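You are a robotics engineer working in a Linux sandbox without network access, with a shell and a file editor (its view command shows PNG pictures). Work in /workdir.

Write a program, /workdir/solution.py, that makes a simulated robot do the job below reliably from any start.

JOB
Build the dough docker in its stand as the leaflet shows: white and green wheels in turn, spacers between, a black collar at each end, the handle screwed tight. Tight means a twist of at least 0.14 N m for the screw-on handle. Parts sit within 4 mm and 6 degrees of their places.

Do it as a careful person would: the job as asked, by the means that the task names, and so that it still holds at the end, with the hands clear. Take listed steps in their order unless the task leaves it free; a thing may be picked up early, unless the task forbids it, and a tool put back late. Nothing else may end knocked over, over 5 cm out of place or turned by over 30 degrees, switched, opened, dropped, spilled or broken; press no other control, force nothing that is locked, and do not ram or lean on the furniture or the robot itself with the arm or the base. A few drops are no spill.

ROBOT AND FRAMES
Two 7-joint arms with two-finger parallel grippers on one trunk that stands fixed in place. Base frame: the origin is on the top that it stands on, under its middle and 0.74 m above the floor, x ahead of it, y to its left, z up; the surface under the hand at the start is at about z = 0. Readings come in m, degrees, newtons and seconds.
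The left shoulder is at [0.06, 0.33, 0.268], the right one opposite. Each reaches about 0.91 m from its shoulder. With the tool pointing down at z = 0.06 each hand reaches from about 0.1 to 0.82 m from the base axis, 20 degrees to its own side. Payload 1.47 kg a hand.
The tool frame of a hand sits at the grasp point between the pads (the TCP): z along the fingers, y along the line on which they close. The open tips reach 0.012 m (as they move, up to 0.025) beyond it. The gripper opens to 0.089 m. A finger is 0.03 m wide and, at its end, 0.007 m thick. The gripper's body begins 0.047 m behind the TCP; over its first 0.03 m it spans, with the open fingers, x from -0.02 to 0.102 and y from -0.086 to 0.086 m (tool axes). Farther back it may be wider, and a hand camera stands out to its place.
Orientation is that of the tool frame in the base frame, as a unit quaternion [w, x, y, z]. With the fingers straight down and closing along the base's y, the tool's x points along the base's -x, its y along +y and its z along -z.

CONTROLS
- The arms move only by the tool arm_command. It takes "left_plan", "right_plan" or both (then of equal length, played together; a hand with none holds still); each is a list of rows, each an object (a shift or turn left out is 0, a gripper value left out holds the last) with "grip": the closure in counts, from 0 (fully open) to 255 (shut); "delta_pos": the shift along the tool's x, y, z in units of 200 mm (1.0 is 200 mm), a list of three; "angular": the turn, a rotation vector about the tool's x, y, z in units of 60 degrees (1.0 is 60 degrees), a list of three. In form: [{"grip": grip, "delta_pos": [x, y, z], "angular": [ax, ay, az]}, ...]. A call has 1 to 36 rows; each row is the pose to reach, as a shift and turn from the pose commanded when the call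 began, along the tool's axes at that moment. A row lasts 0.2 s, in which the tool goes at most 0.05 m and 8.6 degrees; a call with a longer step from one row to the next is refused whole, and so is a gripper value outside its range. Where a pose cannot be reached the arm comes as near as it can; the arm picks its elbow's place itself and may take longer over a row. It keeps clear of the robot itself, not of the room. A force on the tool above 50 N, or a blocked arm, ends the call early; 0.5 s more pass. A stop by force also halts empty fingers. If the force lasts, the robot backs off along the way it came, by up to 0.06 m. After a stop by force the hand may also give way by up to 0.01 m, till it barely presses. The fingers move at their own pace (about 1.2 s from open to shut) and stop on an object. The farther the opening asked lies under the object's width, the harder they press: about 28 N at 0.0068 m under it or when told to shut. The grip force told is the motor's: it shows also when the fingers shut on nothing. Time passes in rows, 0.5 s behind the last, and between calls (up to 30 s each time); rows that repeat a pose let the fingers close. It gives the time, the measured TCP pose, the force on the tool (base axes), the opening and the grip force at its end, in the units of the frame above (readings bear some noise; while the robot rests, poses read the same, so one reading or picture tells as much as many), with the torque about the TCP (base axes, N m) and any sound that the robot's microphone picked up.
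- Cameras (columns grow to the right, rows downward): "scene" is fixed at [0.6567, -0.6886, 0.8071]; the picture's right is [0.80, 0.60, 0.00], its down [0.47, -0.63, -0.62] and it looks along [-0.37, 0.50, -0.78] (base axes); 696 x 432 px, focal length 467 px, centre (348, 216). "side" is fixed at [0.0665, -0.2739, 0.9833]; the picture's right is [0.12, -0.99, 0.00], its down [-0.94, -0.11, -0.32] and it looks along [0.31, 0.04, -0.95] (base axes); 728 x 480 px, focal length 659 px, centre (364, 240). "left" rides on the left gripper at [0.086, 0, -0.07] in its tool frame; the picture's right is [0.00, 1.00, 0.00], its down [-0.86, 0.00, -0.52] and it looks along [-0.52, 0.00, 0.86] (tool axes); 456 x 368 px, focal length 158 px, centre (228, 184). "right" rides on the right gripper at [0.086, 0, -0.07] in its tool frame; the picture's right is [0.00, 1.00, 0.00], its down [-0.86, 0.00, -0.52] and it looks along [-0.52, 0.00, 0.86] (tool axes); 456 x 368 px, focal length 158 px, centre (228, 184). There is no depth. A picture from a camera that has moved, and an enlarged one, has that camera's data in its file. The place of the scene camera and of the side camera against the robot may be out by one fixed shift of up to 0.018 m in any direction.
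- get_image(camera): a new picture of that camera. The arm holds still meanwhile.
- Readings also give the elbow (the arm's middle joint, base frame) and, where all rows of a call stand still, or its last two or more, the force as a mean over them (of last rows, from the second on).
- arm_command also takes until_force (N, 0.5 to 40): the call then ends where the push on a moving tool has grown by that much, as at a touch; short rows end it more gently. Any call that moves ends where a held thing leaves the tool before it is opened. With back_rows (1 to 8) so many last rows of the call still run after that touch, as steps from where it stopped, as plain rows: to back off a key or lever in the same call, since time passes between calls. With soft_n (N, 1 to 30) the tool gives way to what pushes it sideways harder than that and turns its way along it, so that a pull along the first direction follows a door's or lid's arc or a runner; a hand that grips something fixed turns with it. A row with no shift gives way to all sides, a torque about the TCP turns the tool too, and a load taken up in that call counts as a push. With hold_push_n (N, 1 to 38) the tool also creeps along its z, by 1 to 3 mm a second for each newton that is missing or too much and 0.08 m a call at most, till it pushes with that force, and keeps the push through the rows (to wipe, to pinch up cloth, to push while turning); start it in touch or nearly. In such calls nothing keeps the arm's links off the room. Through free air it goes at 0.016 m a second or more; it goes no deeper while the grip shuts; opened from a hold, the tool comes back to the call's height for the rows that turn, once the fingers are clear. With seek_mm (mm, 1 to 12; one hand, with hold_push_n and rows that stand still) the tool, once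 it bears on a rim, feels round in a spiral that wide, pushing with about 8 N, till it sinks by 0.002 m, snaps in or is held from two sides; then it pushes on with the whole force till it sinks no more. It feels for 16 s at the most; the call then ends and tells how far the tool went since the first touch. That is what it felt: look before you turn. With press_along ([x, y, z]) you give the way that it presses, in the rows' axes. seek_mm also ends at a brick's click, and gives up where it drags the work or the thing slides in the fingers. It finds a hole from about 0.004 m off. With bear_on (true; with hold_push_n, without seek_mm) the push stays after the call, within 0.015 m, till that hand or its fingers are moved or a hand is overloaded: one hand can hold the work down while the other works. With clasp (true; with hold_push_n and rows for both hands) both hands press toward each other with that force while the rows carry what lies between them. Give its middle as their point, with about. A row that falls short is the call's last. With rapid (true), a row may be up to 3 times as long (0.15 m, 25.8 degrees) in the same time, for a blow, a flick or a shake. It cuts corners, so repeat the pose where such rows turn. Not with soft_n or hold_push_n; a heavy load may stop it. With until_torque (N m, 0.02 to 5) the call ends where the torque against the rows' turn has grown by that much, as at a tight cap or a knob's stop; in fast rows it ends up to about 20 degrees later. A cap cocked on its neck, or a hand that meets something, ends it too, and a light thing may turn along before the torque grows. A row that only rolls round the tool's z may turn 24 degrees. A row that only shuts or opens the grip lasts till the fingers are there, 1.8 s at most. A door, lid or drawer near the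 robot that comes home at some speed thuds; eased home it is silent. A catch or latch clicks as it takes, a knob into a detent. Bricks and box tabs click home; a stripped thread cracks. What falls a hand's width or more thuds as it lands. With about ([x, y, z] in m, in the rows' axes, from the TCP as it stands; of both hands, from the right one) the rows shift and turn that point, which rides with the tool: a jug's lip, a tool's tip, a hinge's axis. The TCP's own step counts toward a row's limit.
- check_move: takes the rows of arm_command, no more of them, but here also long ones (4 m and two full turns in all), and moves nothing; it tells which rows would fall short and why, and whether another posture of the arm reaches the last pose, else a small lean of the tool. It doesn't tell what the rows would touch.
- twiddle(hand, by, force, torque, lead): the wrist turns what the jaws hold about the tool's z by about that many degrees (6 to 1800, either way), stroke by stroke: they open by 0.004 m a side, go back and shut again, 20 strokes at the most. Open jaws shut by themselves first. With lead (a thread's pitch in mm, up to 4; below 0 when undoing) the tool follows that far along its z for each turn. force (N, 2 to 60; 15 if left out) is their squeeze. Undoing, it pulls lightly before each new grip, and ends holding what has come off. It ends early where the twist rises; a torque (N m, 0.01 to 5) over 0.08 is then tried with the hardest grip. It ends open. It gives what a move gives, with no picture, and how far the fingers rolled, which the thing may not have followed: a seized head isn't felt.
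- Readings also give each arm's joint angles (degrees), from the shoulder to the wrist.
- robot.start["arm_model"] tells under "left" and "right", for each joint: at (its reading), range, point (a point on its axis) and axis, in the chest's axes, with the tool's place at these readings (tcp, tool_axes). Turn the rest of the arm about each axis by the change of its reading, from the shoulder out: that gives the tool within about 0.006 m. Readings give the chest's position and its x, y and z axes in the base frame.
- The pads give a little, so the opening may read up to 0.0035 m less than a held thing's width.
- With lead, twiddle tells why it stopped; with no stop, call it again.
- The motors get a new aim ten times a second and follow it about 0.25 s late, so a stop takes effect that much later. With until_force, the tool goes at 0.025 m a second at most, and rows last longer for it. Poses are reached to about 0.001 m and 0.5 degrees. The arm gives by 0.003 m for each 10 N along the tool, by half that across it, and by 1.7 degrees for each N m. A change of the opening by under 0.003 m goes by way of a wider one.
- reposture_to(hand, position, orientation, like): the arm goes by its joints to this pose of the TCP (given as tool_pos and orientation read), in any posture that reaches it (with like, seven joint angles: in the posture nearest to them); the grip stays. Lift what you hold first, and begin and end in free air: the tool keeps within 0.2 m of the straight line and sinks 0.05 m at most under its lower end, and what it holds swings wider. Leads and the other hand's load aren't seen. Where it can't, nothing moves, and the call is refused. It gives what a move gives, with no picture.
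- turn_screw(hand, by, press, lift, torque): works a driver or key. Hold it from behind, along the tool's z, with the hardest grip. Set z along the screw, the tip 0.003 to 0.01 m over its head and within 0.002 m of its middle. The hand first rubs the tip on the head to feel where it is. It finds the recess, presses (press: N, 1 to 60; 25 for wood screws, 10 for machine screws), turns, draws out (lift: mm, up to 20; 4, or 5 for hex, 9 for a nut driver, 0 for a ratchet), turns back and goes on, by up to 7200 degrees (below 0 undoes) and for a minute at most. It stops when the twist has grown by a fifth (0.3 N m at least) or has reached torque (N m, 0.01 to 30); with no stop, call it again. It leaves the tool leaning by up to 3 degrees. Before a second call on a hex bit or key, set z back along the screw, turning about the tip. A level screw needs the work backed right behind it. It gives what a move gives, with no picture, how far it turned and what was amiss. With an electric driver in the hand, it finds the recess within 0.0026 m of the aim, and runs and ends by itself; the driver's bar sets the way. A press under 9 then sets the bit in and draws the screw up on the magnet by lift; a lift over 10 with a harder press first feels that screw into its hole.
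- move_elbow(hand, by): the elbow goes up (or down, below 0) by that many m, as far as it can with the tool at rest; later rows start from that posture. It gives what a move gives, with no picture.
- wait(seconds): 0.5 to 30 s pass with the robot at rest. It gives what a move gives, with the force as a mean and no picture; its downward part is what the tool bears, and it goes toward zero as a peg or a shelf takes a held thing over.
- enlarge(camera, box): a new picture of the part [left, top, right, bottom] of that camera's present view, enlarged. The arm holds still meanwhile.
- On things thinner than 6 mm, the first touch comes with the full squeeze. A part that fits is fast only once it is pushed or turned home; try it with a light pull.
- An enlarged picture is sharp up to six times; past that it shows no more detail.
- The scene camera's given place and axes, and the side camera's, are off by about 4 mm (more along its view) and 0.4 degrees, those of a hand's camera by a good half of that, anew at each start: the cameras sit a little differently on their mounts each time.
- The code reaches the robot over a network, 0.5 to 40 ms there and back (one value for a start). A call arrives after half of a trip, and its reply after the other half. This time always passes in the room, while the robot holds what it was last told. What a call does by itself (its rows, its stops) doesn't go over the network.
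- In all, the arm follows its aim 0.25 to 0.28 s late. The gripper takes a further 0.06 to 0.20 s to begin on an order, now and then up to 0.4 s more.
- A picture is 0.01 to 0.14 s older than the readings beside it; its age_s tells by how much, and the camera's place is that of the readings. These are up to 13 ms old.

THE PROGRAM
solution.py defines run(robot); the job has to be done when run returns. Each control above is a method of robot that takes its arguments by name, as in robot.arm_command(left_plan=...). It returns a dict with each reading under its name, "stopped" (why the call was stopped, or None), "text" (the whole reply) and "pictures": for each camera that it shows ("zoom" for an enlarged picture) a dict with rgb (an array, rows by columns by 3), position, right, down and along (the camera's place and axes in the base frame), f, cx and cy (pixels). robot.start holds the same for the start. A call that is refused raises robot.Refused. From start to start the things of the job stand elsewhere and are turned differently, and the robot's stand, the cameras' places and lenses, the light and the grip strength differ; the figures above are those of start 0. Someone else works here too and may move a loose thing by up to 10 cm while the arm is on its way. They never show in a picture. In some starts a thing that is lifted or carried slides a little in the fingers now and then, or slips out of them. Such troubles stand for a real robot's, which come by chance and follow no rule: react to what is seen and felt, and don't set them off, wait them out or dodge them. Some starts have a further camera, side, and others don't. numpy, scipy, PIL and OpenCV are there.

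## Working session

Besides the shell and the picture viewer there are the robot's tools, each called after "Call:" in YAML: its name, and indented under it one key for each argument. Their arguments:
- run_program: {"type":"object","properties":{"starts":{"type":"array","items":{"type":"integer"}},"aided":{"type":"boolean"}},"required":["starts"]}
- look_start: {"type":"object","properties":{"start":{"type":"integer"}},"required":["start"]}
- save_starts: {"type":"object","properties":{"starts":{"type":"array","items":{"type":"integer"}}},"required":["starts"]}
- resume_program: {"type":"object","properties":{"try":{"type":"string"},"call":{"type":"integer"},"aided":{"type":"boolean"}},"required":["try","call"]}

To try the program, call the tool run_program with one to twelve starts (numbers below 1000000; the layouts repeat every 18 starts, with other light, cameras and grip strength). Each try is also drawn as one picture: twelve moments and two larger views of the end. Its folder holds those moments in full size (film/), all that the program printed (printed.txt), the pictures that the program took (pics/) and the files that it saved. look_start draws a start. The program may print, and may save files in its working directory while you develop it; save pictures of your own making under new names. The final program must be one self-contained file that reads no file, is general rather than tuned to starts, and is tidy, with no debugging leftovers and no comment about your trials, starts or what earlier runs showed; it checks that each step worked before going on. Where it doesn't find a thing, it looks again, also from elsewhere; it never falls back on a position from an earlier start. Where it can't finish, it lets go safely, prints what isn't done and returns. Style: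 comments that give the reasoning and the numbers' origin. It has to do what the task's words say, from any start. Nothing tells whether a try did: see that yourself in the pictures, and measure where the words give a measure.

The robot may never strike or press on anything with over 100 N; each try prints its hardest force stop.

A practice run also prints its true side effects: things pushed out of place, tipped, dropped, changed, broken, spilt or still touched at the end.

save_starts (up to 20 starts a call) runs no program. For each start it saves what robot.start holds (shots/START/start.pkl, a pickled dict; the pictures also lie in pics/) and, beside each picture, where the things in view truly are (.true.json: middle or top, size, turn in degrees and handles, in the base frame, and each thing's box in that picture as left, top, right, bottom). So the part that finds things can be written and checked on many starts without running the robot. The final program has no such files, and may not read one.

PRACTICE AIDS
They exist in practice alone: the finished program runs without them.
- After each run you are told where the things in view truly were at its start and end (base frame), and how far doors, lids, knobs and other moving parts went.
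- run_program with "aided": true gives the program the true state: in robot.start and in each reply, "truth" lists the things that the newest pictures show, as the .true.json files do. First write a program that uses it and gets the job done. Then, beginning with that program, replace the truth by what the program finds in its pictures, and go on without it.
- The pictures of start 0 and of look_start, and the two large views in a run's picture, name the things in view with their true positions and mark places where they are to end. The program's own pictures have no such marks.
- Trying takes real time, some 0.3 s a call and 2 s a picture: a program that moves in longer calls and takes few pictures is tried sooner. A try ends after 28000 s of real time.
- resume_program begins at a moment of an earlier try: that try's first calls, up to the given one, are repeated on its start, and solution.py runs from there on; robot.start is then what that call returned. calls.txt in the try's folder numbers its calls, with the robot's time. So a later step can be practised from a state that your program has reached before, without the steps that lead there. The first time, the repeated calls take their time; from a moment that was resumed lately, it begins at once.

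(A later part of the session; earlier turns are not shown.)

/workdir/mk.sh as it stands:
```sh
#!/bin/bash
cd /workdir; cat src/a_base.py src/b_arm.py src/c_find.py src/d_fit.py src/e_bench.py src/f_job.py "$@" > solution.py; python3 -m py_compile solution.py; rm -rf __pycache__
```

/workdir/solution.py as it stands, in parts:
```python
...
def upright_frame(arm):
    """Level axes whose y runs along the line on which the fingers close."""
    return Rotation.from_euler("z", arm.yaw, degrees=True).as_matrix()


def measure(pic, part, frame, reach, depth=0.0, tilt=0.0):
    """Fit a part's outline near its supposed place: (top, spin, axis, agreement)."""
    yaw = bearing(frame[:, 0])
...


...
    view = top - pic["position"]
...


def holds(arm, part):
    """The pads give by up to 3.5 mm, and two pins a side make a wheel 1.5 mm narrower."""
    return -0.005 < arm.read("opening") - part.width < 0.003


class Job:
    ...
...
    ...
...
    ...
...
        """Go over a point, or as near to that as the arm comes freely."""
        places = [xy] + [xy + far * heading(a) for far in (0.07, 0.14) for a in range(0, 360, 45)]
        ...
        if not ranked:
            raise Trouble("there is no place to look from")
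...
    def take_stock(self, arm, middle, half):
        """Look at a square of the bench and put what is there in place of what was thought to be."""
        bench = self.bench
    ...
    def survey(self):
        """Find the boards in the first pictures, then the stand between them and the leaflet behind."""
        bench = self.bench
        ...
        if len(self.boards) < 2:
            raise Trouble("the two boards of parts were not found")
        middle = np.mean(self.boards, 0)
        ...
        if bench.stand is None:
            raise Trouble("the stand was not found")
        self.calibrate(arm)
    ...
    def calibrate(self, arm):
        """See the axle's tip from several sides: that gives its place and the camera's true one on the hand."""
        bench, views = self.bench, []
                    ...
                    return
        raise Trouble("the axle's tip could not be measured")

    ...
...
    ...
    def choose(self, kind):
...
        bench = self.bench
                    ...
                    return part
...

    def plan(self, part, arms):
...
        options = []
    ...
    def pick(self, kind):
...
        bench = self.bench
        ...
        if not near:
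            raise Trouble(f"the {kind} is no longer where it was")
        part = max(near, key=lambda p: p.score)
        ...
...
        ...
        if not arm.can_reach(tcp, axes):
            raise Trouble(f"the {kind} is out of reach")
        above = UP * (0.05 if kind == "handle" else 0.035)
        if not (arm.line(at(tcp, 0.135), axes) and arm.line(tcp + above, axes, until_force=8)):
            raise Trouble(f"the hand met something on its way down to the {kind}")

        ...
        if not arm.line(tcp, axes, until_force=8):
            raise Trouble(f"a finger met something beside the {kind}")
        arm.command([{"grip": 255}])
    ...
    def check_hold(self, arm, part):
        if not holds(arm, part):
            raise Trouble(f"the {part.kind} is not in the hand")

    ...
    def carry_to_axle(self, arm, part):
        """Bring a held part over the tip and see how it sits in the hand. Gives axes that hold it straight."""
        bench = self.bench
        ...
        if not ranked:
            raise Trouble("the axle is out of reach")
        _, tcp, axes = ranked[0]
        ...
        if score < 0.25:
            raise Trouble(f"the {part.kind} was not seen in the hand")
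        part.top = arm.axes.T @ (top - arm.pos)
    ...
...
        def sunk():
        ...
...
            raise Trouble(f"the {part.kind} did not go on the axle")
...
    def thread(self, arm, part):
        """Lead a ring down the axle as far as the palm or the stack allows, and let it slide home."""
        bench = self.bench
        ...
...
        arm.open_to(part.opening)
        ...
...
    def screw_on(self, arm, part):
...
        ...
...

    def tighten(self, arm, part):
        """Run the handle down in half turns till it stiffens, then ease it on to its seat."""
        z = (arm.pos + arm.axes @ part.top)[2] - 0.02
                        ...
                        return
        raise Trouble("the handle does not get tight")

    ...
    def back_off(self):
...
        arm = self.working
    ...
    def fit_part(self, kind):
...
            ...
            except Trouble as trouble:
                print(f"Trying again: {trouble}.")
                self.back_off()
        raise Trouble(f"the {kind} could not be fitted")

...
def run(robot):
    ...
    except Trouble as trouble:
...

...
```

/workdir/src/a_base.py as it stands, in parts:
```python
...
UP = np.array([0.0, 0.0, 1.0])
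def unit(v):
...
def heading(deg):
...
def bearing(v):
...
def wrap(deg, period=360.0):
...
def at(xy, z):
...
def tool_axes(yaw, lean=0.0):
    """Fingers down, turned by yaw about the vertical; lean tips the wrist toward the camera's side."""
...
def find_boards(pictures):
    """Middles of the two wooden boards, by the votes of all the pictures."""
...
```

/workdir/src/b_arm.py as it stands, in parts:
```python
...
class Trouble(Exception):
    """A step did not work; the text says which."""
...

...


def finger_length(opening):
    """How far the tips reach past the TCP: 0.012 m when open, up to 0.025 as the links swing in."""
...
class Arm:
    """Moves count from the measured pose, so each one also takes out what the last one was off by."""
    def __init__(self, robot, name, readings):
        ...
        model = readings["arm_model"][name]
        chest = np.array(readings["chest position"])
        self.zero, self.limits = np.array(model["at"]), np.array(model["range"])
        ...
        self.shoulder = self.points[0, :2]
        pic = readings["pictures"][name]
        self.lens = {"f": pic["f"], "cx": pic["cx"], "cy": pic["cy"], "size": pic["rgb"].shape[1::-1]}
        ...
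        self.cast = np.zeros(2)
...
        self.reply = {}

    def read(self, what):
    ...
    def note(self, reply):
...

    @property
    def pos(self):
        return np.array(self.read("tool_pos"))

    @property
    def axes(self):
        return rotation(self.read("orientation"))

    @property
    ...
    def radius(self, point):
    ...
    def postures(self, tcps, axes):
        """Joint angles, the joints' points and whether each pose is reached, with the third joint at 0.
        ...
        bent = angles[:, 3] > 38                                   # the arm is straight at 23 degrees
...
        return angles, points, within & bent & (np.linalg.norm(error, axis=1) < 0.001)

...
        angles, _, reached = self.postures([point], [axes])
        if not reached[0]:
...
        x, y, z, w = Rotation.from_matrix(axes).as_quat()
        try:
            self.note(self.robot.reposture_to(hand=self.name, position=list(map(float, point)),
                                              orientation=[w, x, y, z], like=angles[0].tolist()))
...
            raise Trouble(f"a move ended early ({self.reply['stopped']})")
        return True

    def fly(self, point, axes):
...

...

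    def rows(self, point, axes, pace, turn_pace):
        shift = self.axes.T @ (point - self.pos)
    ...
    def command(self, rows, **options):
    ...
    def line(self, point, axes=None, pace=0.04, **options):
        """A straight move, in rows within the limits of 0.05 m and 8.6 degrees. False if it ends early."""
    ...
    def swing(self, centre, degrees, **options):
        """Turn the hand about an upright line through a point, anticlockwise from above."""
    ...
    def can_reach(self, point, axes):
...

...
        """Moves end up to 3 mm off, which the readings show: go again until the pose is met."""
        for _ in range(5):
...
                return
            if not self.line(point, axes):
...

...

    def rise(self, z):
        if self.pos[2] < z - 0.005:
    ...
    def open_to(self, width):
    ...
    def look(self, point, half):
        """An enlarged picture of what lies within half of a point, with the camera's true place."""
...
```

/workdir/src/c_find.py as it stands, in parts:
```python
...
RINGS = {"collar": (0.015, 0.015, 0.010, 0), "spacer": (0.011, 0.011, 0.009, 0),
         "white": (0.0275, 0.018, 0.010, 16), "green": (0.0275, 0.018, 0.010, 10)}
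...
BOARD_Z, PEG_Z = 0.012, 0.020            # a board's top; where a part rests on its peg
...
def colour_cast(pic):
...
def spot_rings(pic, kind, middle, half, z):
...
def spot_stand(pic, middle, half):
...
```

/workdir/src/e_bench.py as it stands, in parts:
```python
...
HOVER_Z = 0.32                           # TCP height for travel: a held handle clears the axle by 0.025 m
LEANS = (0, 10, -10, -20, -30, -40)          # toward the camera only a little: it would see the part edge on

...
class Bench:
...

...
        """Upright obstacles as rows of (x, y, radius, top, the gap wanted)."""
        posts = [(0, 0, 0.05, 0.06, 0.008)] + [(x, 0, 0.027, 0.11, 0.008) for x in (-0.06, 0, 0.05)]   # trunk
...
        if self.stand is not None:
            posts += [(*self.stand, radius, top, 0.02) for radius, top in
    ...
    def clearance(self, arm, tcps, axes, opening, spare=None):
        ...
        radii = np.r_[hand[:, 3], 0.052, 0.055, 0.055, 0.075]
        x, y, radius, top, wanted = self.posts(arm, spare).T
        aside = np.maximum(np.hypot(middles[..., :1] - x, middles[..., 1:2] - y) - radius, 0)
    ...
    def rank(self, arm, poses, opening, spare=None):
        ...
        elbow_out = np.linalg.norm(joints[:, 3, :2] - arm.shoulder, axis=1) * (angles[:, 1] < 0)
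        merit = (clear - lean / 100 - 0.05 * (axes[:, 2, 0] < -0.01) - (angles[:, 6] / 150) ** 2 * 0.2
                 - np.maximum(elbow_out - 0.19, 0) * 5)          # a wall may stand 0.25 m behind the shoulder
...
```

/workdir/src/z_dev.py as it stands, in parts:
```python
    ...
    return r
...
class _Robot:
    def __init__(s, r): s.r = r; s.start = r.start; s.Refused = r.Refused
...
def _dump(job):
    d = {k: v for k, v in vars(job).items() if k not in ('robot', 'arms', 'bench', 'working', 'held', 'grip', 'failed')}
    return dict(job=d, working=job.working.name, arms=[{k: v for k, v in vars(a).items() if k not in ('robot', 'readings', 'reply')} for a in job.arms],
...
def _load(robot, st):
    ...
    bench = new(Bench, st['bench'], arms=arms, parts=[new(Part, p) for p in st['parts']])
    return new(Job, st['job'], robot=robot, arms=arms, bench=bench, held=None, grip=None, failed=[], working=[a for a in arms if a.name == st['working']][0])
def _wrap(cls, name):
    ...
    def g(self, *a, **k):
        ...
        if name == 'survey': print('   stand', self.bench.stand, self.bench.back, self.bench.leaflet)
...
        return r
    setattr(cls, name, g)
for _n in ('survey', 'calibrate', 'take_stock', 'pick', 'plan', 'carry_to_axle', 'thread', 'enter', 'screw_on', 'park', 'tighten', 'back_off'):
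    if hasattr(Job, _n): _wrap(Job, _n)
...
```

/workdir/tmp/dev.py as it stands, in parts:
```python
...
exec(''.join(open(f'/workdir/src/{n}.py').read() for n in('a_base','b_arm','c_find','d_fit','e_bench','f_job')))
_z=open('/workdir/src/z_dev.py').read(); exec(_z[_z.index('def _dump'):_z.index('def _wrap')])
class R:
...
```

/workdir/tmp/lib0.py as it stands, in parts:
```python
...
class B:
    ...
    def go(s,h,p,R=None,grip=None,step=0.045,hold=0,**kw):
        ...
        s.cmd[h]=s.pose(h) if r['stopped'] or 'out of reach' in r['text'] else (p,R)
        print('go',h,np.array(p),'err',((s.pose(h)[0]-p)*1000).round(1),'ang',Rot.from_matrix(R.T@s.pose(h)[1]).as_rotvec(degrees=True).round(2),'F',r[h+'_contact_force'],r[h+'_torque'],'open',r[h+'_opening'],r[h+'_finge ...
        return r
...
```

```bash
cd /workdir; python3 - <<'EOF'
p='src/b_arm.py'; s=open(p).read()
a=s.index("    def fly("); b=s.index("    def rows(")
s=s[:a]+'''    def reposture(self, point, axes):
        """A joint move into the upright posture. False if the robot refuses it."""
        angles, _, reached = self.postures([point], [axes])
        if not reached[0]:
            return False
        x, y, z, w = Rotation.from_matrix(axes).as_quat()
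        try:
            self.note(self.robot.reposture_to(hand=self.name, position=list(map(float, point)),
                                              orientation=[w, x, y, z], like=angles[0].tolist()))
        except self.robot.Refused:
            return False
        if self.reply["stopped"]:
            raise Trouble(f"a move ended early ({self.reply['stopped']})")
        return True

    def fly(self, point, axes):
        """Go through free air to a pose. Joint moves want more room from the pole than straight ones do."""
        def glide(point, axes):
            return self.can_reach(point, axes) and self.line(point, axes)

        if not self.reposture(point, axes):
            middle = (self.pos + point) / 2
            if not self.reposture(middle, axes) and glide(middle, self.axes):
                self.reposture(middle, axes)
            if not self.reposture(point, axes):
                glide(point, axes)
        if np.linalg.norm(self.pos - point) > 0.015 or angle_between(self.axes, axes) > 5:
            raise Trouble("the arm finds no way to a pose")

'''+s[b:]
s=s.replace('''def finger_length(''','''def angle_between(axes, other):
    return float(np.degrees(Rotation.from_matrix(axes.T @ other).magnitude()))


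def finger_length(''')
s=s.replace('''            off = Rotation.from_matrix(self.axes.T @ axes).magnitude()
            if np.linalg.norm((point - self.pos) * (1, 1, 0.4)) < within and np.degrees(off) < 0.7:
''','''            if np.linalg.norm((point - self.pos) * (1, 1, 0.4)) < within and angle_between(self.axes, axes) < 0.7:
''').replace("def settle(self, point, axes, within=0.0005):","def settle(self, point, axes, within=0.0008):")
s=s.replace("        within &= np.abs(angles[:, 6]) < 160\n","        within &= np.abs(angles[:, 6]) < 168\n")
s=s.replace("        self.home = self.azimuth(self.pos)\n","")
s=s.replace('''    @property
    def yaw(self):
        return bearing(self.axes[:, 1]) - 90
''','''    @property
    def yaw(self):
        return bearing(self.axes[:, 1]) - 90

    @property
    def lean(self):
        return float(np.degrees(np.arcsin(-self.axes[2, 0])))
''')
s=s.replace("        self.reply = {}\n","        self.parked = False\n        self.reply = {}\n")
s=s.replace('''    def rise(self, z):''','''    def fold(self, azimuth):
        """Stand high over the arm's own foot; hand and elbow then keep within 0.24 m of it, short of any wall."""
        side = 90 if (self.yaw - self.azimuth(self.pos)) % 360 < 180 else 270
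        return at(self.shoulder + 0.16 * heading(azimuth), 0.56), tool_axes(azimuth + side)

    def rise(self, z):''')
open(p,'w').write(s)

p='src/e_bench.py'; s=open(p).read()
s=s.replace("LEANS = (0, 10, -10, -20, -30) ","LEANS = (0, 10, -10, -20, -30, -40) ")
s=s.replace("    def posts(self, spare):","    def posts(self, arm, spare):").replace("self.posts(spare)","self.posts(arm, spare)")
s=s.replace("        posts += [(*arm.shoulder, 0.06, 0.33, 0.015) for arm in self.arms]\n",
"        posts += [(*other.shoulder, 0.06, 0.33, 0.015) if other is arm else (*other.shoulder, 0.08, 0.9, 0.03)\n                  for other in self.arms]\n")
s=s.replace("merit = (clear - lean / 100 - ","merit = (clear - lean / 100 - 0.05 * (axes[:, 2, 0] < -0.01) - ")
open(p,'w').write(s)
EOF
cat > src/f_job.py <<'EOF'


# ---------------------------------------------------------------- the job

ORDER = ["collar", "white"] + ["spacer", "green", "spacer", "white"] * 3 + ["collar"]       # from the leaflet
PITCH = 0.00125                          # of an 8 mm thread
HANDLE_SEAT_Z = 0.2265                   # the handle's foot when it is screwed home
SEATED = 0.33                            # N m: over twice the 0.14 asked, and past the 0.23 of the thread's last degrees


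def upright_frame(arm):
    """Level axes whose y runs along the line on which the fingers close."""
    return Rotation.from_euler("z", arm.yaw, degrees=True).as_matrix()


def measure(pic, part, frame, reach, depth=0.0, tilt=0.0):
    """Fit a part's outline near its supposed place: (top, spin, axis, agreement)."""
    yaw = bearing(frame[:, 0])
    options = {"frame": frame, "tilt": tilt}
    if part.kind == "handle":
        facing = bearing((pic["position"] - part.top) @ frame)
        known = part.spin is not None
        top, spin, axis, score = fit(pic, part.top, ferrule_outline(), handle_outline(),
                                     facing + (wrap(part.spin - yaw - facing, 90) if known else 0),
                                     reach, depth, 4 if known else 44, **options)
        return top, spin + yaw, axis, score
    outline = ring_outline(part.kind)
    top, spin, axis, score = fit(pic, part.top, outline, reach=reach, depth=depth, **options)
    if part.pitch:
        top, spin, axis, score = fit(pic, top, outline, pin_outline(part.kind), 0.0, 0.001, min(depth, 0.003),
                                     part.pitch / 2, **options)
    return top, spin + yaw, axis, score


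def height_on_axle(pic, tip, top):
    """Where the line of sight through a fitted point passes the axle."""
    view = top - pic["position"]
    return top[2] + (tip - top)[:2] @ view[:2] / (view[:2] @ view[:2]) * view[2]


def holds(arm, part):
    """The pads give by up to 3.5 mm, and two pins a side make a wheel 1.5 mm narrower."""
    return -0.005 < arm.read("opening") - part.width < 0.003


class Job:
    def __init__(self, robot):
        self.robot = robot
        readings = dict(robot.start)
        self.arms = [Arm(robot, name, readings) for name in ("left", "right")]
        self.bench = Bench(self.arms)
        self.boards = []
        self.working = self.held = self.grip = None
        self.failed = []                                         # grips (arm, TCP, axes) that came to nothing
        self.to_do = ORDER + ["handle"]

    # ------------------------------------------------------------ getting about and looking

    def park(self, arm, work):
        """Fold an arm up, and turn it so that neither hand nor elbow points at the work or the pole."""
        def room(azimuth):
            hand, elbow = arm.shoulder + 0.16 * heading(azimuth), arm.shoulder - 0.13 * heading(azimuth)
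            gaps = [np.linalg.norm(end - place[:2]) for end in (hand, elbow) for place in work]
            return min(*gaps, np.linalg.norm(hand - (-0.14, 0)) + 0.15) - abs(azimuth) / 4000

        arm.rise(HOVER_Z)
        if not arm.parked:
            arm.fly(*arm.fold(arm.azimuth(arm.pos)))
            arm.parked = True
        for azimuth in sorted(range(-165, 166, 15), key=room, reverse=True):
            if abs(azimuth - arm.azimuth(arm.pos)) < 5 or arm.reposture(*arm.fold(azimuth)):
                break

    def use(self, arm, work):
        """Clear the other arm out of the way of these places, and get this one ready."""
        if arm is not self.working or arm is not self.arms[0]:
            self.park(*(other for other in self.arms if other is not arm), work)
        self.working = arm
        if arm.parked:
            arm.fly(*arm.fold(arm.azimuth(self.bench.stand)))
            arm.parked = False
        arm.rise(HOVER_Z)
        if arm.tip is None and self.bench.stand is not None:
            self.hover(arm, self.bench.stand, 0.42)
            arm.cast = colour_cast(arm.look(at(self.bench.stand, 0), 0.42))
            self.calibrate(arm)

    def hover(self, arm, xy, z, yaws=range(0, 360, 30)):
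        """Go over a point, or as near to that as the arm comes freely."""
        places = [xy] + [xy + far * heading(a) for far in (0.07, 0.14) for a in range(0, 360, 45)]
        ranked = self.bench.rank(arm, [(at(p, z), tool_axes(yaw)) for p in places for yaw in yaws], 0.089)
        arm.rise(HOVER_Z)
        for _, tcp, axes in sorted(ranked, key=lambda r: 3 * np.linalg.norm(r[1][:2] - xy) - r[0])[:12]:
            if arm.reposture(tcp, axes):
                return
        if not ranked:
            raise Trouble("there is no place to look from")
        arm.fly(*ranked[0][1:])

    def take_stock(self, arm, middle, half):
        """Look at a square of the bench and put what is there in place of what was thought to be."""
        bench = self.bench
        pic = arm.look(at(middle, 0.03), 1.3 * half + 0.02)

        def behind(part, xy, radius, top):
            sights = np.linspace(part.top, pic["position"], 120)
            return ((np.linalg.norm(sights[:, :2] - xy[:2], axis=1) < radius) & (sights[:, 2] < top)).any()

        def hidden(part):
            return behind(part, bench.stand, 0.035, bench.stack_z + 0.02)

        def plausible(part):
            offset = part.top[:2] - bench.stand
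            return (part.score > 0.5 and not hidden(part) and np.linalg.norm(part.top[:2]) > 0.07
                    and (bench.leaflet is None or offset @ bench.back < bench.leaflet))

        fresh = [Part("handle", top, score) for top, score in spot_handles(pic, middle, half, PEG_Z)]
        for kind, (_, _, thick, _) in RINGS.items():
            fresh += [Part(kind, top, score) for top, score in spot_rings(pic, kind, middle, half, PEG_Z + thick)]
        fresh = list(filter(plausible, fresh))
        # Spacers and handle are both reddish wood: where one patch passes for both, the better match stands.
        for handle in [part for part in fresh if part.kind == "handle"]:
            rivals = [part for part in fresh if part.kind == "spacer" and behind(part, handle.top, 0.02, handle.top[2])]
            losers = [handle] if any(rival.score > handle.score for rival in rivals) else rivals
            fresh = [part for part in fresh if part not in losers]
        kept = [part for part in bench.parts if hidden(part) or np.abs(part.top[:2] - middle[:2]).max() > half - 0.015]
        bench.parts = fresh + [old for old in kept if not any(
            new.kind == old.kind and np.linalg.norm(new.top - old.top) < 0.025 for new in fresh)]
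        return pic

    def survey(self):
        """Find the boards in the first pictures, then the stand between them and the leaflet behind."""
        bench = self.bench
        self.boards = find_boards(self.robot.start["pictures"].values())
        if len(self.boards) < 2:
            raise Trouble("the two boards of parts were not found")
        middle = np.mean(self.boards, 0)
        self.arms.sort(key=lambda arm: arm.radius(middle))
        arm = self.arms[0]
        back = heading(bearing(self.boards[0] - self.boards[1]) + 90)
        back *= np.sign(back @ (middle - arm.shoulder))
        self.use(arm, self.boards)
        for aside in (0, -40, 40):
            self.hover(arm, middle + 0.05 * back, 0.42, [bearing(-back) + aside])
            pic = arm.look(at(middle, 0), 0.42)
            arm.cast = pic["cast"] = colour_cast(pic)
            stand = spot_stand(pic, middle, 0.15)
            if stand is not None:
                bench.stand = stand[0]
                bench.back = max(map(heading, stand[1] + 90 * np.arange(4)), key=lambda way: way @ back)
                bench.leaflet = spot_leaflet(pic, bench.stand, bench.back)
                if bench.leaflet is not None:
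                    break
        if bench.stand is None:
            raise Trouble("the stand was not found")
        self.calibrate(arm)
        for board in self.boards:
            self.hover(arm, board, HOVER_Z)
            self.take_stock(arm, board, 0.17)

    def calibrate(self, arm):
        """See the axle's tip from several sides: that gives its place and the camera's true one on the hand."""
        bench, views = self.bench, []
        guess = at(bench.stand, TIP_Z)

        def misses(x):
            return np.concatenate([np.cross(at(x, TIP_Z) - camera - axes @ x[2:], way) for camera, axes, way in views])

        for roll in (100, 260, 180, 60, 300):
            axes = tool_axes(arm.azimuth(guess) + roll)
            tcps = [guess - axes @ (x, 0, 0.038) for x in (-0.02, 0.035)]
            tcps = [tcp for _, tcp, _ in bench.rank(arm, [(tcp, axes) for tcp in tcps], 0.089)]
            if not tcps or not arm.reposture(at(tcps[0], HOVER_Z), axes):
                continue
            for tcp in tcps:
                arm.line(tcp, axes)
                pic = arm.look(guess - (0, 0, 0.008), 0.035)
                point, _, _, score = fit(pic, guess, tip_outline(), reach=0.012)
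                if score > 0.2:
                    views.append((pic["position"], arm.axes, unit(point - pic["position"])))
            arm.rise(HOVER_Z)
            if len(views) >= 4:
                x = least_squares(lambda x: np.r_[misses(x), 0.02 * x[2:]] / 0.0003, np.r_[guess[:2], 0, 0, 0],
                                  loss="cauchy", x_scale=0.001).x
                if (np.linalg.norm(misses(x).reshape(-1, 3), axis=1) < 0.0005).sum() >= 4:
                    arm.tip, arm.camera_shift = at(x, TIP_Z), x[2:]
                    bench.stand = x[:2]
                    return
        raise Trouble("the axle's tip could not be measured")

    # ------------------------------------------------------------ picking a part up

    def failures(self, part):
        return sum(np.linalg.norm(part.top[:2] - tcp[:2]) < 0.025 for _, tcp, _ in self.failed)

    def candidates(self, kind):
        """Clearly seen parts first, and of those the nearest to the axle, while the stack is still low."""
        return sorted((part for part in self.bench.parts if part.kind == kind),
                      key=lambda part: np.linalg.norm(part.top[:2] - self.bench.stand)
                      + max(0.8 - part.score, 0) + 0.2 * self.failures(part))

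    def choose(self, kind):
        """A part and a grip for it. If none is known, look over the boards again and then all round the stand."""
        bench = self.bench
        around = [bench.stand + 0.22 * heading(bearing(bench.back) + a) for a in (180, 120, 240, 60, 300)]
        for place in [None] + self.boards + around:
            if place is not None:
                self.use(self.arms[0], self.boards)
                self.hover(self.working, place, HOVER_Z)
                self.take_stock(self.working, place, 0.2)
            for part in self.candidates(kind):
                if self.plan(part, self.arms):
                    return part
        raise Trouble(f"no {kind} was found within reach")

    def plan(self, part, arms):
        """Set the best grip, if there is one. Changing arms, turning the hand and repeating a failure all cost."""
        options = []
        for arm in arms:
            axle = at(self.bench.stand, HOVER_Z)
            if arm is self.arms[0] or arm.postures([axle], [tool_axes(arm.azimuth(axle) + 180)])[2][0]:
                for merit, tcp, axes in self.bench.grips(arm, part):
                    repeats = sum(arm is other and np.linalg.norm(tcp - place) < 0.025 and angle_between(axes, way) < 20
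                                  for other, place, way in self.failed)
                    cost = 0.8 * (arm is not self.arms[0]) + angle_between(arm.axes, axes) / 1000 + 0.5 * repeats
                    options.append((merit - cost, arm, tcp, axes))
        self.grip = max(options, key=lambda option: option[0])[1:] if options else None
        return self.grip is not None

    def pick(self, kind):
        """Find a part again from right above it and from close by, grip it and lift it."""
        bench = self.bench
        part = self.choose(kind)
        arm, tcp, axes = self.grip
        self.use(arm, self.boards if arm is self.arms[0] else [part.top, bench.stand])
        arm.fly(at(tcp, HOVER_Z), axes)
        arm.open_to(part.opening)
        pic = self.take_stock(arm, part.top, 0.13)
        near = [p for p in bench.parts if p.kind == kind and np.linalg.norm(p.top - part.top) < 0.025]
        if not near:
            raise Trouble(f"the {kind} is no longer where it was")
        part = max(near, key=lambda p: p.score)
        part.top, part.spin, _, _ = measure(pic, part, np.eye(3), 0.01)
        if not self.plan(part, [arm]):
            raise Trouble(f"there is no room for the hand at the {kind}")
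        _, tcp, axes = self.grip
        if angle_between(arm.axes, axes) > 20:
            arm.fly(at(tcp, HOVER_Z), axes)
        if not arm.can_reach(tcp, axes):
            raise Trouble(f"the {kind} is out of reach")
        above = UP * (0.05 if kind == "handle" else 0.035)
        if not (arm.line(at(tcp, 0.135), axes) and arm.line(tcp + above, axes, until_force=8)):
            raise Trouble(f"the hand met something on its way down to the {kind}")

        # The part may rest on its peg, on a board or on the table: only one of these fits its size in the picture.
        sight_line = (part.top - pic["position"]) / (part.top - pic["position"])[2]
        pic = arm.look(part.top - (0, 0, 0.4 * part.height), 0.03 + 0.5 * max(part.width, part.height))
        rests = [Part(kind, part.top + sight_line * (z - PEG_Z), spin=part.spin) for z in (PEG_Z, BOARD_Z, 0)]
        part.top, part.spin, _, score = max((measure(pic, rest, np.eye(3), 0.005) for rest in rests),
                                            key=lambda found: found[3])
        if score < 0.35:
            raise Trouble(f"the {kind} is no longer where it was")
        yaw = min(part.yaws(), key=lambda y: abs(wrap(y - arm.yaw))) if part.pitch else arm.yaw
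        axes = tool_axes(yaw, round(arm.lean, -1))
        tcp = part.grasp(axes)
        arm.settle(tcp + above, axes, 0.0012)
        if not arm.line(tcp, axes, until_force=8):
            raise Trouble(f"a finger met something beside the {kind}")
        arm.command([{"grip": 255}])
        self.check_hold(arm, part)
        bench.parts.remove(part)
        part.top = arm.axes.T @ (part.top - arm.pos)             # from here on in tool axes
        self.held, self.grip = part, None
        arm.line(arm.pos + 0.025 * UP, pace=0.0125)              # slowly, till it is off its peg
        arm.rise(HOVER_Z)
        self.check_hold(arm, part)

    def check_hold(self, arm, part):
        if not holds(arm, part):
            raise Trouble(f"the {part.kind} is not in the hand")

    # ------------------------------------------------------------ putting it on the axle

    def carry_to_axle(self, arm, part):
        """Bring a held part over the tip and see how it sits in the hand. Gives axes that hold it straight."""
        bench = self.bench
        in_line = bearing(bench.back) + 90                       # the leaflet has a pin of each wheel this way
        if part.kind == "handle":
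            yaws = [arm.azimuth(arm.tip) + 180]
        else:
            yaws = Part(part.kind, None, spin=in_line).yaws()
        over = arm.tip + (0, 0, part.height + 0.01)
        frames = [tool_axes(yaw, arm.lean) for yaw in yaws]
        ranked = bench.rank(arm, [(over - axes @ part.top, axes) for axes in frames], part.width)
        if not ranked:
            raise Trouble("the axle is out of reach")
        _, tcp, axes = ranked[0]
        arm.fly(at(tcp, HOVER_Z), axes)
        self.check_hold(arm, part)
        seen = Part(part.kind, arm.pos + arm.axes @ part.top, spin=arm.yaw)
        pic = arm.look(seen.top - (0, 0, 0.5 * part.height), 0.02 + 0.5 * max(part.width, part.height))
        top, spin, axis, score = measure(pic, seen, upright_frame(arm), 0.008, depth=0.012, tilt=8)
        if score < 0.36:                                         # it may have slid far
            top, spin, axis, score = measure(pic, seen, upright_frame(arm), 0.016, depth=0.018, tilt=32)
        if score < 0.25:
            raise Trouble(f"the {part.kind} was not seen in the hand")
        part.top = arm.axes.T @ (top - arm.pos)
        tilt = np.degrees(np.arcsin(axis[:2] @ heading(arm.yaw)))
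        turn = wrap(in_line - spin, part.pitch) if part.kind in ("white", "green") else 0
        return tool_axes(arm.yaw + turn, arm.lean + (tilt if abs(tilt) > 2.5 else 0))

    def enter(self, arm, part, depth):
        """Lower a held part slowly on to the axle's tip; if it lands on its rim, feel for the hole."""
        def sunk():
            return TIP_Z - (arm.pos + arm.axes @ part.top)[2] + part.height

        axes = self.carry_to_axle(arm, part)
        start = arm.tip + (0, 0, part.height + 0.004) - axes @ part.top
        arm.line(start + 0.002 * UP, axes)
        arm.settle(start, axes)
        if not arm.line(start - (0.004 + depth) * UP, axes, pace=0.0025, until_force=4) and sunk() < 0.0025:
            arm.command([{}], hold_push_n=8, seek_mm=5, press_along=(-arm.axes[2]).tolist())
        self.check_hold(arm, part)
        if sunk() < 0.0025:
            raise Trouble(f"the {part.kind} did not go on the axle")
        return start, axes

    def thread(self, arm, part):
        """Lead a ring down the axle as far as the palm or the stack allows, and let it slide home."""
        bench = self.bench
        start, axes = self.enter(arm, part, 0.006)
        hang = max(finger_length(part.width) * -axes[2, 2] + 0.015 * abs(axes[2, 0]), start[2] - TIP_Z - 0.004)
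        palm = TIP_Z - (0.042 + (arm.tip - start)[:2] @ axes[:2, 2]) / -axes[2, 2]     # the palm is 0.047 back
        arm.line(at(start, max(bench.stack_z + hang + 0.002, palm)), axes, until_force=8)
        if holds(arm, part) and (arm.pos + arm.axes @ part.top)[2] > TIP_Z - 0.002:
            raise Trouble(f"the {part.kind} sticks on the axle's tip")
        arm.open_to(part.opening)
        self.held = None
        seat = at(arm.tip, bench.stack_z + part.height)
        pic = arm.look(seat, 0.05)
        top, _, _, score = fit(pic, seat, ring_outline(part.kind, threaded=True), reach=0.004)
        arm.rise(HOVER_Z)
        if abs(height_on_axle(pic, arm.tip, top) - seat[2]) > 0.0035 or score < 0.25:
            print("ring height off", height_on_axle(pic, arm.tip, top) - seat[2], score)
        bench.stack_z = seat[2]

    def screw_on(self, arm, part):
        """A quarter turn as the handle was picked up starts the thread; after that it stays on by itself."""
        self.enter(arm, part, 0.010)
        arm.swing(arm.tip, -90, until_torque=0.1)
        self.check_hold(arm, part)
        self.held = None
        self.tighten(arm, part)
        seated = Part("handle", at(arm.tip, HANDLE_SEAT_Z + part.height), spin=arm.yaw)
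        arm.rise(HOVER_Z + 0.02)
        pic = arm.look(seated.top - (0, 0, 0.5 * part.height), 0.06)
        top, _, _, score = measure(pic, seated, np.eye(3), 0.005)
        print("Done handle", height_on_axle(pic, arm.tip, top) - seated.top[2], score)

    def tighten(self, arm, part):
        """Run the handle down in half turns till it stiffens, then ease it on to its seat."""
        z = (arm.pos + arm.axes @ part.top)[2] - 0.02
        for _ in range(24):
            arm.open_to(0.044)
            arm.roll(90 * round((arm.azimuth(arm.tip) + 270 - arm.yaw) % 360 / 90), 24)
            arm.settle(at(arm.tip, z), tool_axes(arm.yaw), 0.0012)
            arm.command([{"grip": 255}])
            self.check_hold(arm, part)
            z -= PITCH / 2
            if not arm.roll(-180, 24, until_torque=0.08):
                for _ in range(16):                              # such a stop turns the hand back by up to 15 degrees
                    arm.command([{"angular": [0, 0, 2 / 60]}] * 2)
                    if arm.read("torque")[2] > SEATED:
                        arm.open_to(0.06)
                        return
        raise Trouble("the handle does not get tight")

    # ------------------------------------------------------------ the whole

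    def back_off(self):
        """Keep what is still held, let go of anything else, and go up."""
        arm = self.working
        if self.grip is not None:
            self.failed.append(self.grip)
        self.grip = None
        if self.held is not None and not holds(arm, self.held):
            self.held = None
        if self.held is None and arm.read("finger_force") > 5:
            arm.open_to(max(arm.read("opening") + 0.018, 0.04))
        arm.rise(HOVER_Z)

    def fit_part(self, kind):
        """Pick up a part and fit it; after a mishap, look again and have another go."""
        for _ in range(10):
            try:
                if self.held is None:
                    self.pick(kind)
                (self.screw_on if kind == "handle" else self.thread)(self.working, self.held)
                return
            except Trouble as trouble:
                print(f"Trying again: {trouble}.")
                self.back_off()
        raise Trouble(f"the {kind} could not be fitted")

    def build(self):
        self.survey()
        while self.to_do:
            self.fit_part(self.to_do[0])
            self.to_do.pop(0)
        self.working.rise(0.4)


def run(robot):
    job = Job(robot)
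    try:
        job.build()
    except Trouble as trouble:
        print(f"Not done: {trouble}. Still to be fitted: {', '.join(job.to_do)}.")
EOF
python3 - <<'EOF'
p='/workdir/src/z_dev.py'; s=open(p).read()
s=s.replace("'working', 'held')","'working', 'held', 'grip', 'failed')").replace("held=None, working","held=None, grip=None, failed=[], working")
a=s.index("        if name == 'top_ring'"); b=s.index("        return r\n    setattr")
s=s[:a]+"""        if name == 'plan' and r: g_ = self.grip; print('   plan', g_[0].name, g_[1], 'roll %.0f' % ((bearing(g_[2][:, 1]) - 90 - g_[0].azimuth(g_[1])) % 360), 'lean %.0f' % np.degrees(np.arcsin(-g_[2][2, 0])))
"""+s[b:]
s=s.replace("'top_ring', ","'enter', ")
s=s.replace("class _Robot:","""_h = height_on_axle
def height_on_axle(pic, tip, top):
    z = _h(pic, tip, top); print('   ring top', z, 'expected', top[2]); return z
class _Robot:""")
open(p,'w').write(s)
EOF
./mk.sh src/z_dev.py; cd tmp; sed -n 1,12p t11.py; python3 -c "
import pickle; L=pickle.load(open('layouts.pkl','rb')); print(type(L), L[0] if not isinstance(L,dict) else list(L.items())[0])" | cut -c1-500
```

```text
from util import *
exec(''.join(open(f'/workdir/src/{n}.py').read() for n in('a_base','b_arm','c_find','d_fit','e_bench')))
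import time
L=pickle.load(open('layouts.pkl','rb')); N={'end collar':'collar','spacer':'spacer','fine pin wheel':'white','coarse pin wheel':'green','screw-on handle':'handle'}
for s in (4,9,14,15):
    S=pickle.load(open(f'../shots/{s}/start.pkl','rb')); arms=[Arm(None,n,S) for n in('left','right')]
    B=find_boards(S['pictures'].values()); mid=np.mean(B,0); b=Bench(arms)
    p=dict(S['pictures']['side'])
    st=None
    for c in S['pictures']:
        p=dict(S['pictures'][c])
        for k in('position','right','down','along'): p[k]=np.array(p[k])
<class 'dict'> (0, [{'name': 'end collar', 'centre': [0.545, -0.443, 0.025], 'size': [0.03, 0.03, 0.01], 'yaw': -28.0, 'tilt': 0, 'foot_top_z': [0.02, 0.03], 'box': [106, 193, 117, 202]}, {'name': 'fine pin wheel', 'centre': [0.283, -0.027, 0.025], 'size': [0.055, 0.055, 0.01], 'yaw': -52.0, 'tilt': 0, 'foot_top_z': [0.02, 0.03], 'box': [227, 102, 249, 126]}, {'name': 'spacer', 'centre': [0.494, -0.416, 0.025], 'size': [0.022, 0.022, 0.009], 'yaw': -14.0, 'tilt': 0, 'foot_top_z': [0.02, 0.029], 
```

```bash
cd /workdir/tmp; cat > t25.py <<'EOF'
from dev import *
L=pickle.load(open('layouts.pkl','rb')); N={'end collar':'collar','spacer':'spacer','fine pin wheel':'white','coarse pin wheel':'green','screw-on handle':'handle'}
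for s in range(18):
    job=Job(R(s)); b=job.bench
    B=find_boards(job.robot.start['pictures'].values()); mid=np.mean(B,0)
    job.arms.sort(key=lambda a:a.radius(mid))
    b.stand=min(map(np.array,[(.3395,-.226),(.339,.156),(.2307,-.0494),(.33,.25)]),key=lambda p:np.linalg.norm(p-mid))
    b.back=heading({0:43,1:-32,2:0,3:-15}[[.3395,.339,.2307,.33].index(b.stand[0])]); b.leaflet=.215
    b.parts=[Part(N[t['name']],at(t['centre'],t['foot_top_z'][1]),1,t['yaw']) for t in L[s] if t['name'] in N]
    for a in job.arms: a.tip=at(b.stand,TIP_Z)
    out=[]
    for kind in ORDER+['handle']:
        for part in job.candidates(kind):
            if job.plan(part,job.arms): break
        else: out.append('NONE '+kind+str(part.top[:2])); continue
        arm,t,ax=job.grip; lean=round(np.degrees(np.arcsin(-ax[2,0]))); m=[g for g in b.grips(arm,part)][0][0]
        ang=arm.postures([t],[ax])[0][0]
        if arm is not job.arms[0] or m<0.6: out.append('%s%s r%.2f lean%d m%.2f J4 %d J7 %d;'%('OTHER ' if arm is not job.arms[0] else '',kind,arm.radius(t),lean,m,ang[3],ang[6]))
        b.parts.remove(part); b.stack_z+=part.height
    print(s,np.linalg.norm(b.stand-mid).round(2),*out)
EOF
python3 t25.py; grep -h "   stand" ../runs/017*/log.txt
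```

```text
0 0.03
1 0.03
2 0.04
3 0.03
4 0.04 collar r0.13 lean-40 m0.40 J4 171 J7 -165; spacer r0.17 lean-30 m0.53 J4 170 J7 -156; spacer r0.14 lean-40 m0.40 J4 168 J7 166; spacer r0.12 lean-40 m0.29 J4 172 J7 -166; green r0.18 lean-40 m0.46 J4 172 J7 156;
5 0.07 collar r0.25 lean-30 m0.60 J4 169 J7 -138; spacer r0.19 lean-20 m0.60 J4 169 J7 -164;
6 0.01
7 0.07 spacer r0.20 lean-20 m0.60 J4 167 J7 -165;
8 0.07 collar r0.15 lean-30 m0.50 J4 170 J7 -164; spacer r0.18 lean-20 m0.57 J4 170 J7 166; spacer r0.15 lean-30 m0.48 J4 168 J7 167; spacer r0.14 lean-30 m0.48 J4 171 J7 -167;
9 0.08 white r0.36 lean-40 m0.35 J4 132 J7 -152;
10 0.09 white r0.51 lean-40 m0.46 J4 131 J7 -138; white r0.55 lean-40 m0.12 J4 121 J7 -139;
11 0.04
12 0.03
13 0.02 spacer r0.15 lean-30 m0.49 J4 169 J7 165; spacer r0.17 lean-30 m0.57 J4 169 J7 -159;
14 0.03
15 0.05 spacer r0.16 lean-30 m0.51 J4 169 J7 -161; spacer r0.15 lean-30 m0.48 J4 170 J7 167; spacer r0.15 lean-30 m0.49 J4 169 J7 -167; collar r0.17 lean-30 m0.52 J4 169 J7 -159;
16 0.05
17 0.07 spacer r0.16 lean-30 m0.51 J4 169 J7 161;
   stand [0.3402 0.1552] [ 0.682  -0.7314] 0.23400000000000012
   stand [ 0.3394 -0.2257] [0.7431 0.6691] 0.2120000000000001
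   stand [ 0.3388 -0.2265] [0.7431 0.6691] 0.22600000000000012
   stand [0.3401 0.1558] [ 0.6691 -0.7431] 0.22400000000000012
   stand [ 0.3402 -0.2264] [0.7431 0.6691] 0.16600000000000006
   stand [ 0.3397 -0.2257] [0.7431 0.6691] 0.16800000000000007
   stand [0.3293 0.2495] [1. 0.] 0.13600000000000004
   stand [ 0.3392 -0.2256] [0.7431 0.6691] 0.2140000000000001
   stand [ 0.3401 -0.2254] [0.7314 0.682 ] 0.22200000000000011
   stand [0.339  0.1565] [ 0.682  -0.7314] 0.22200000000000011
   stand [0.3388 0.1557] [ 0.682  -0.7314] 0.22200000000000011
```

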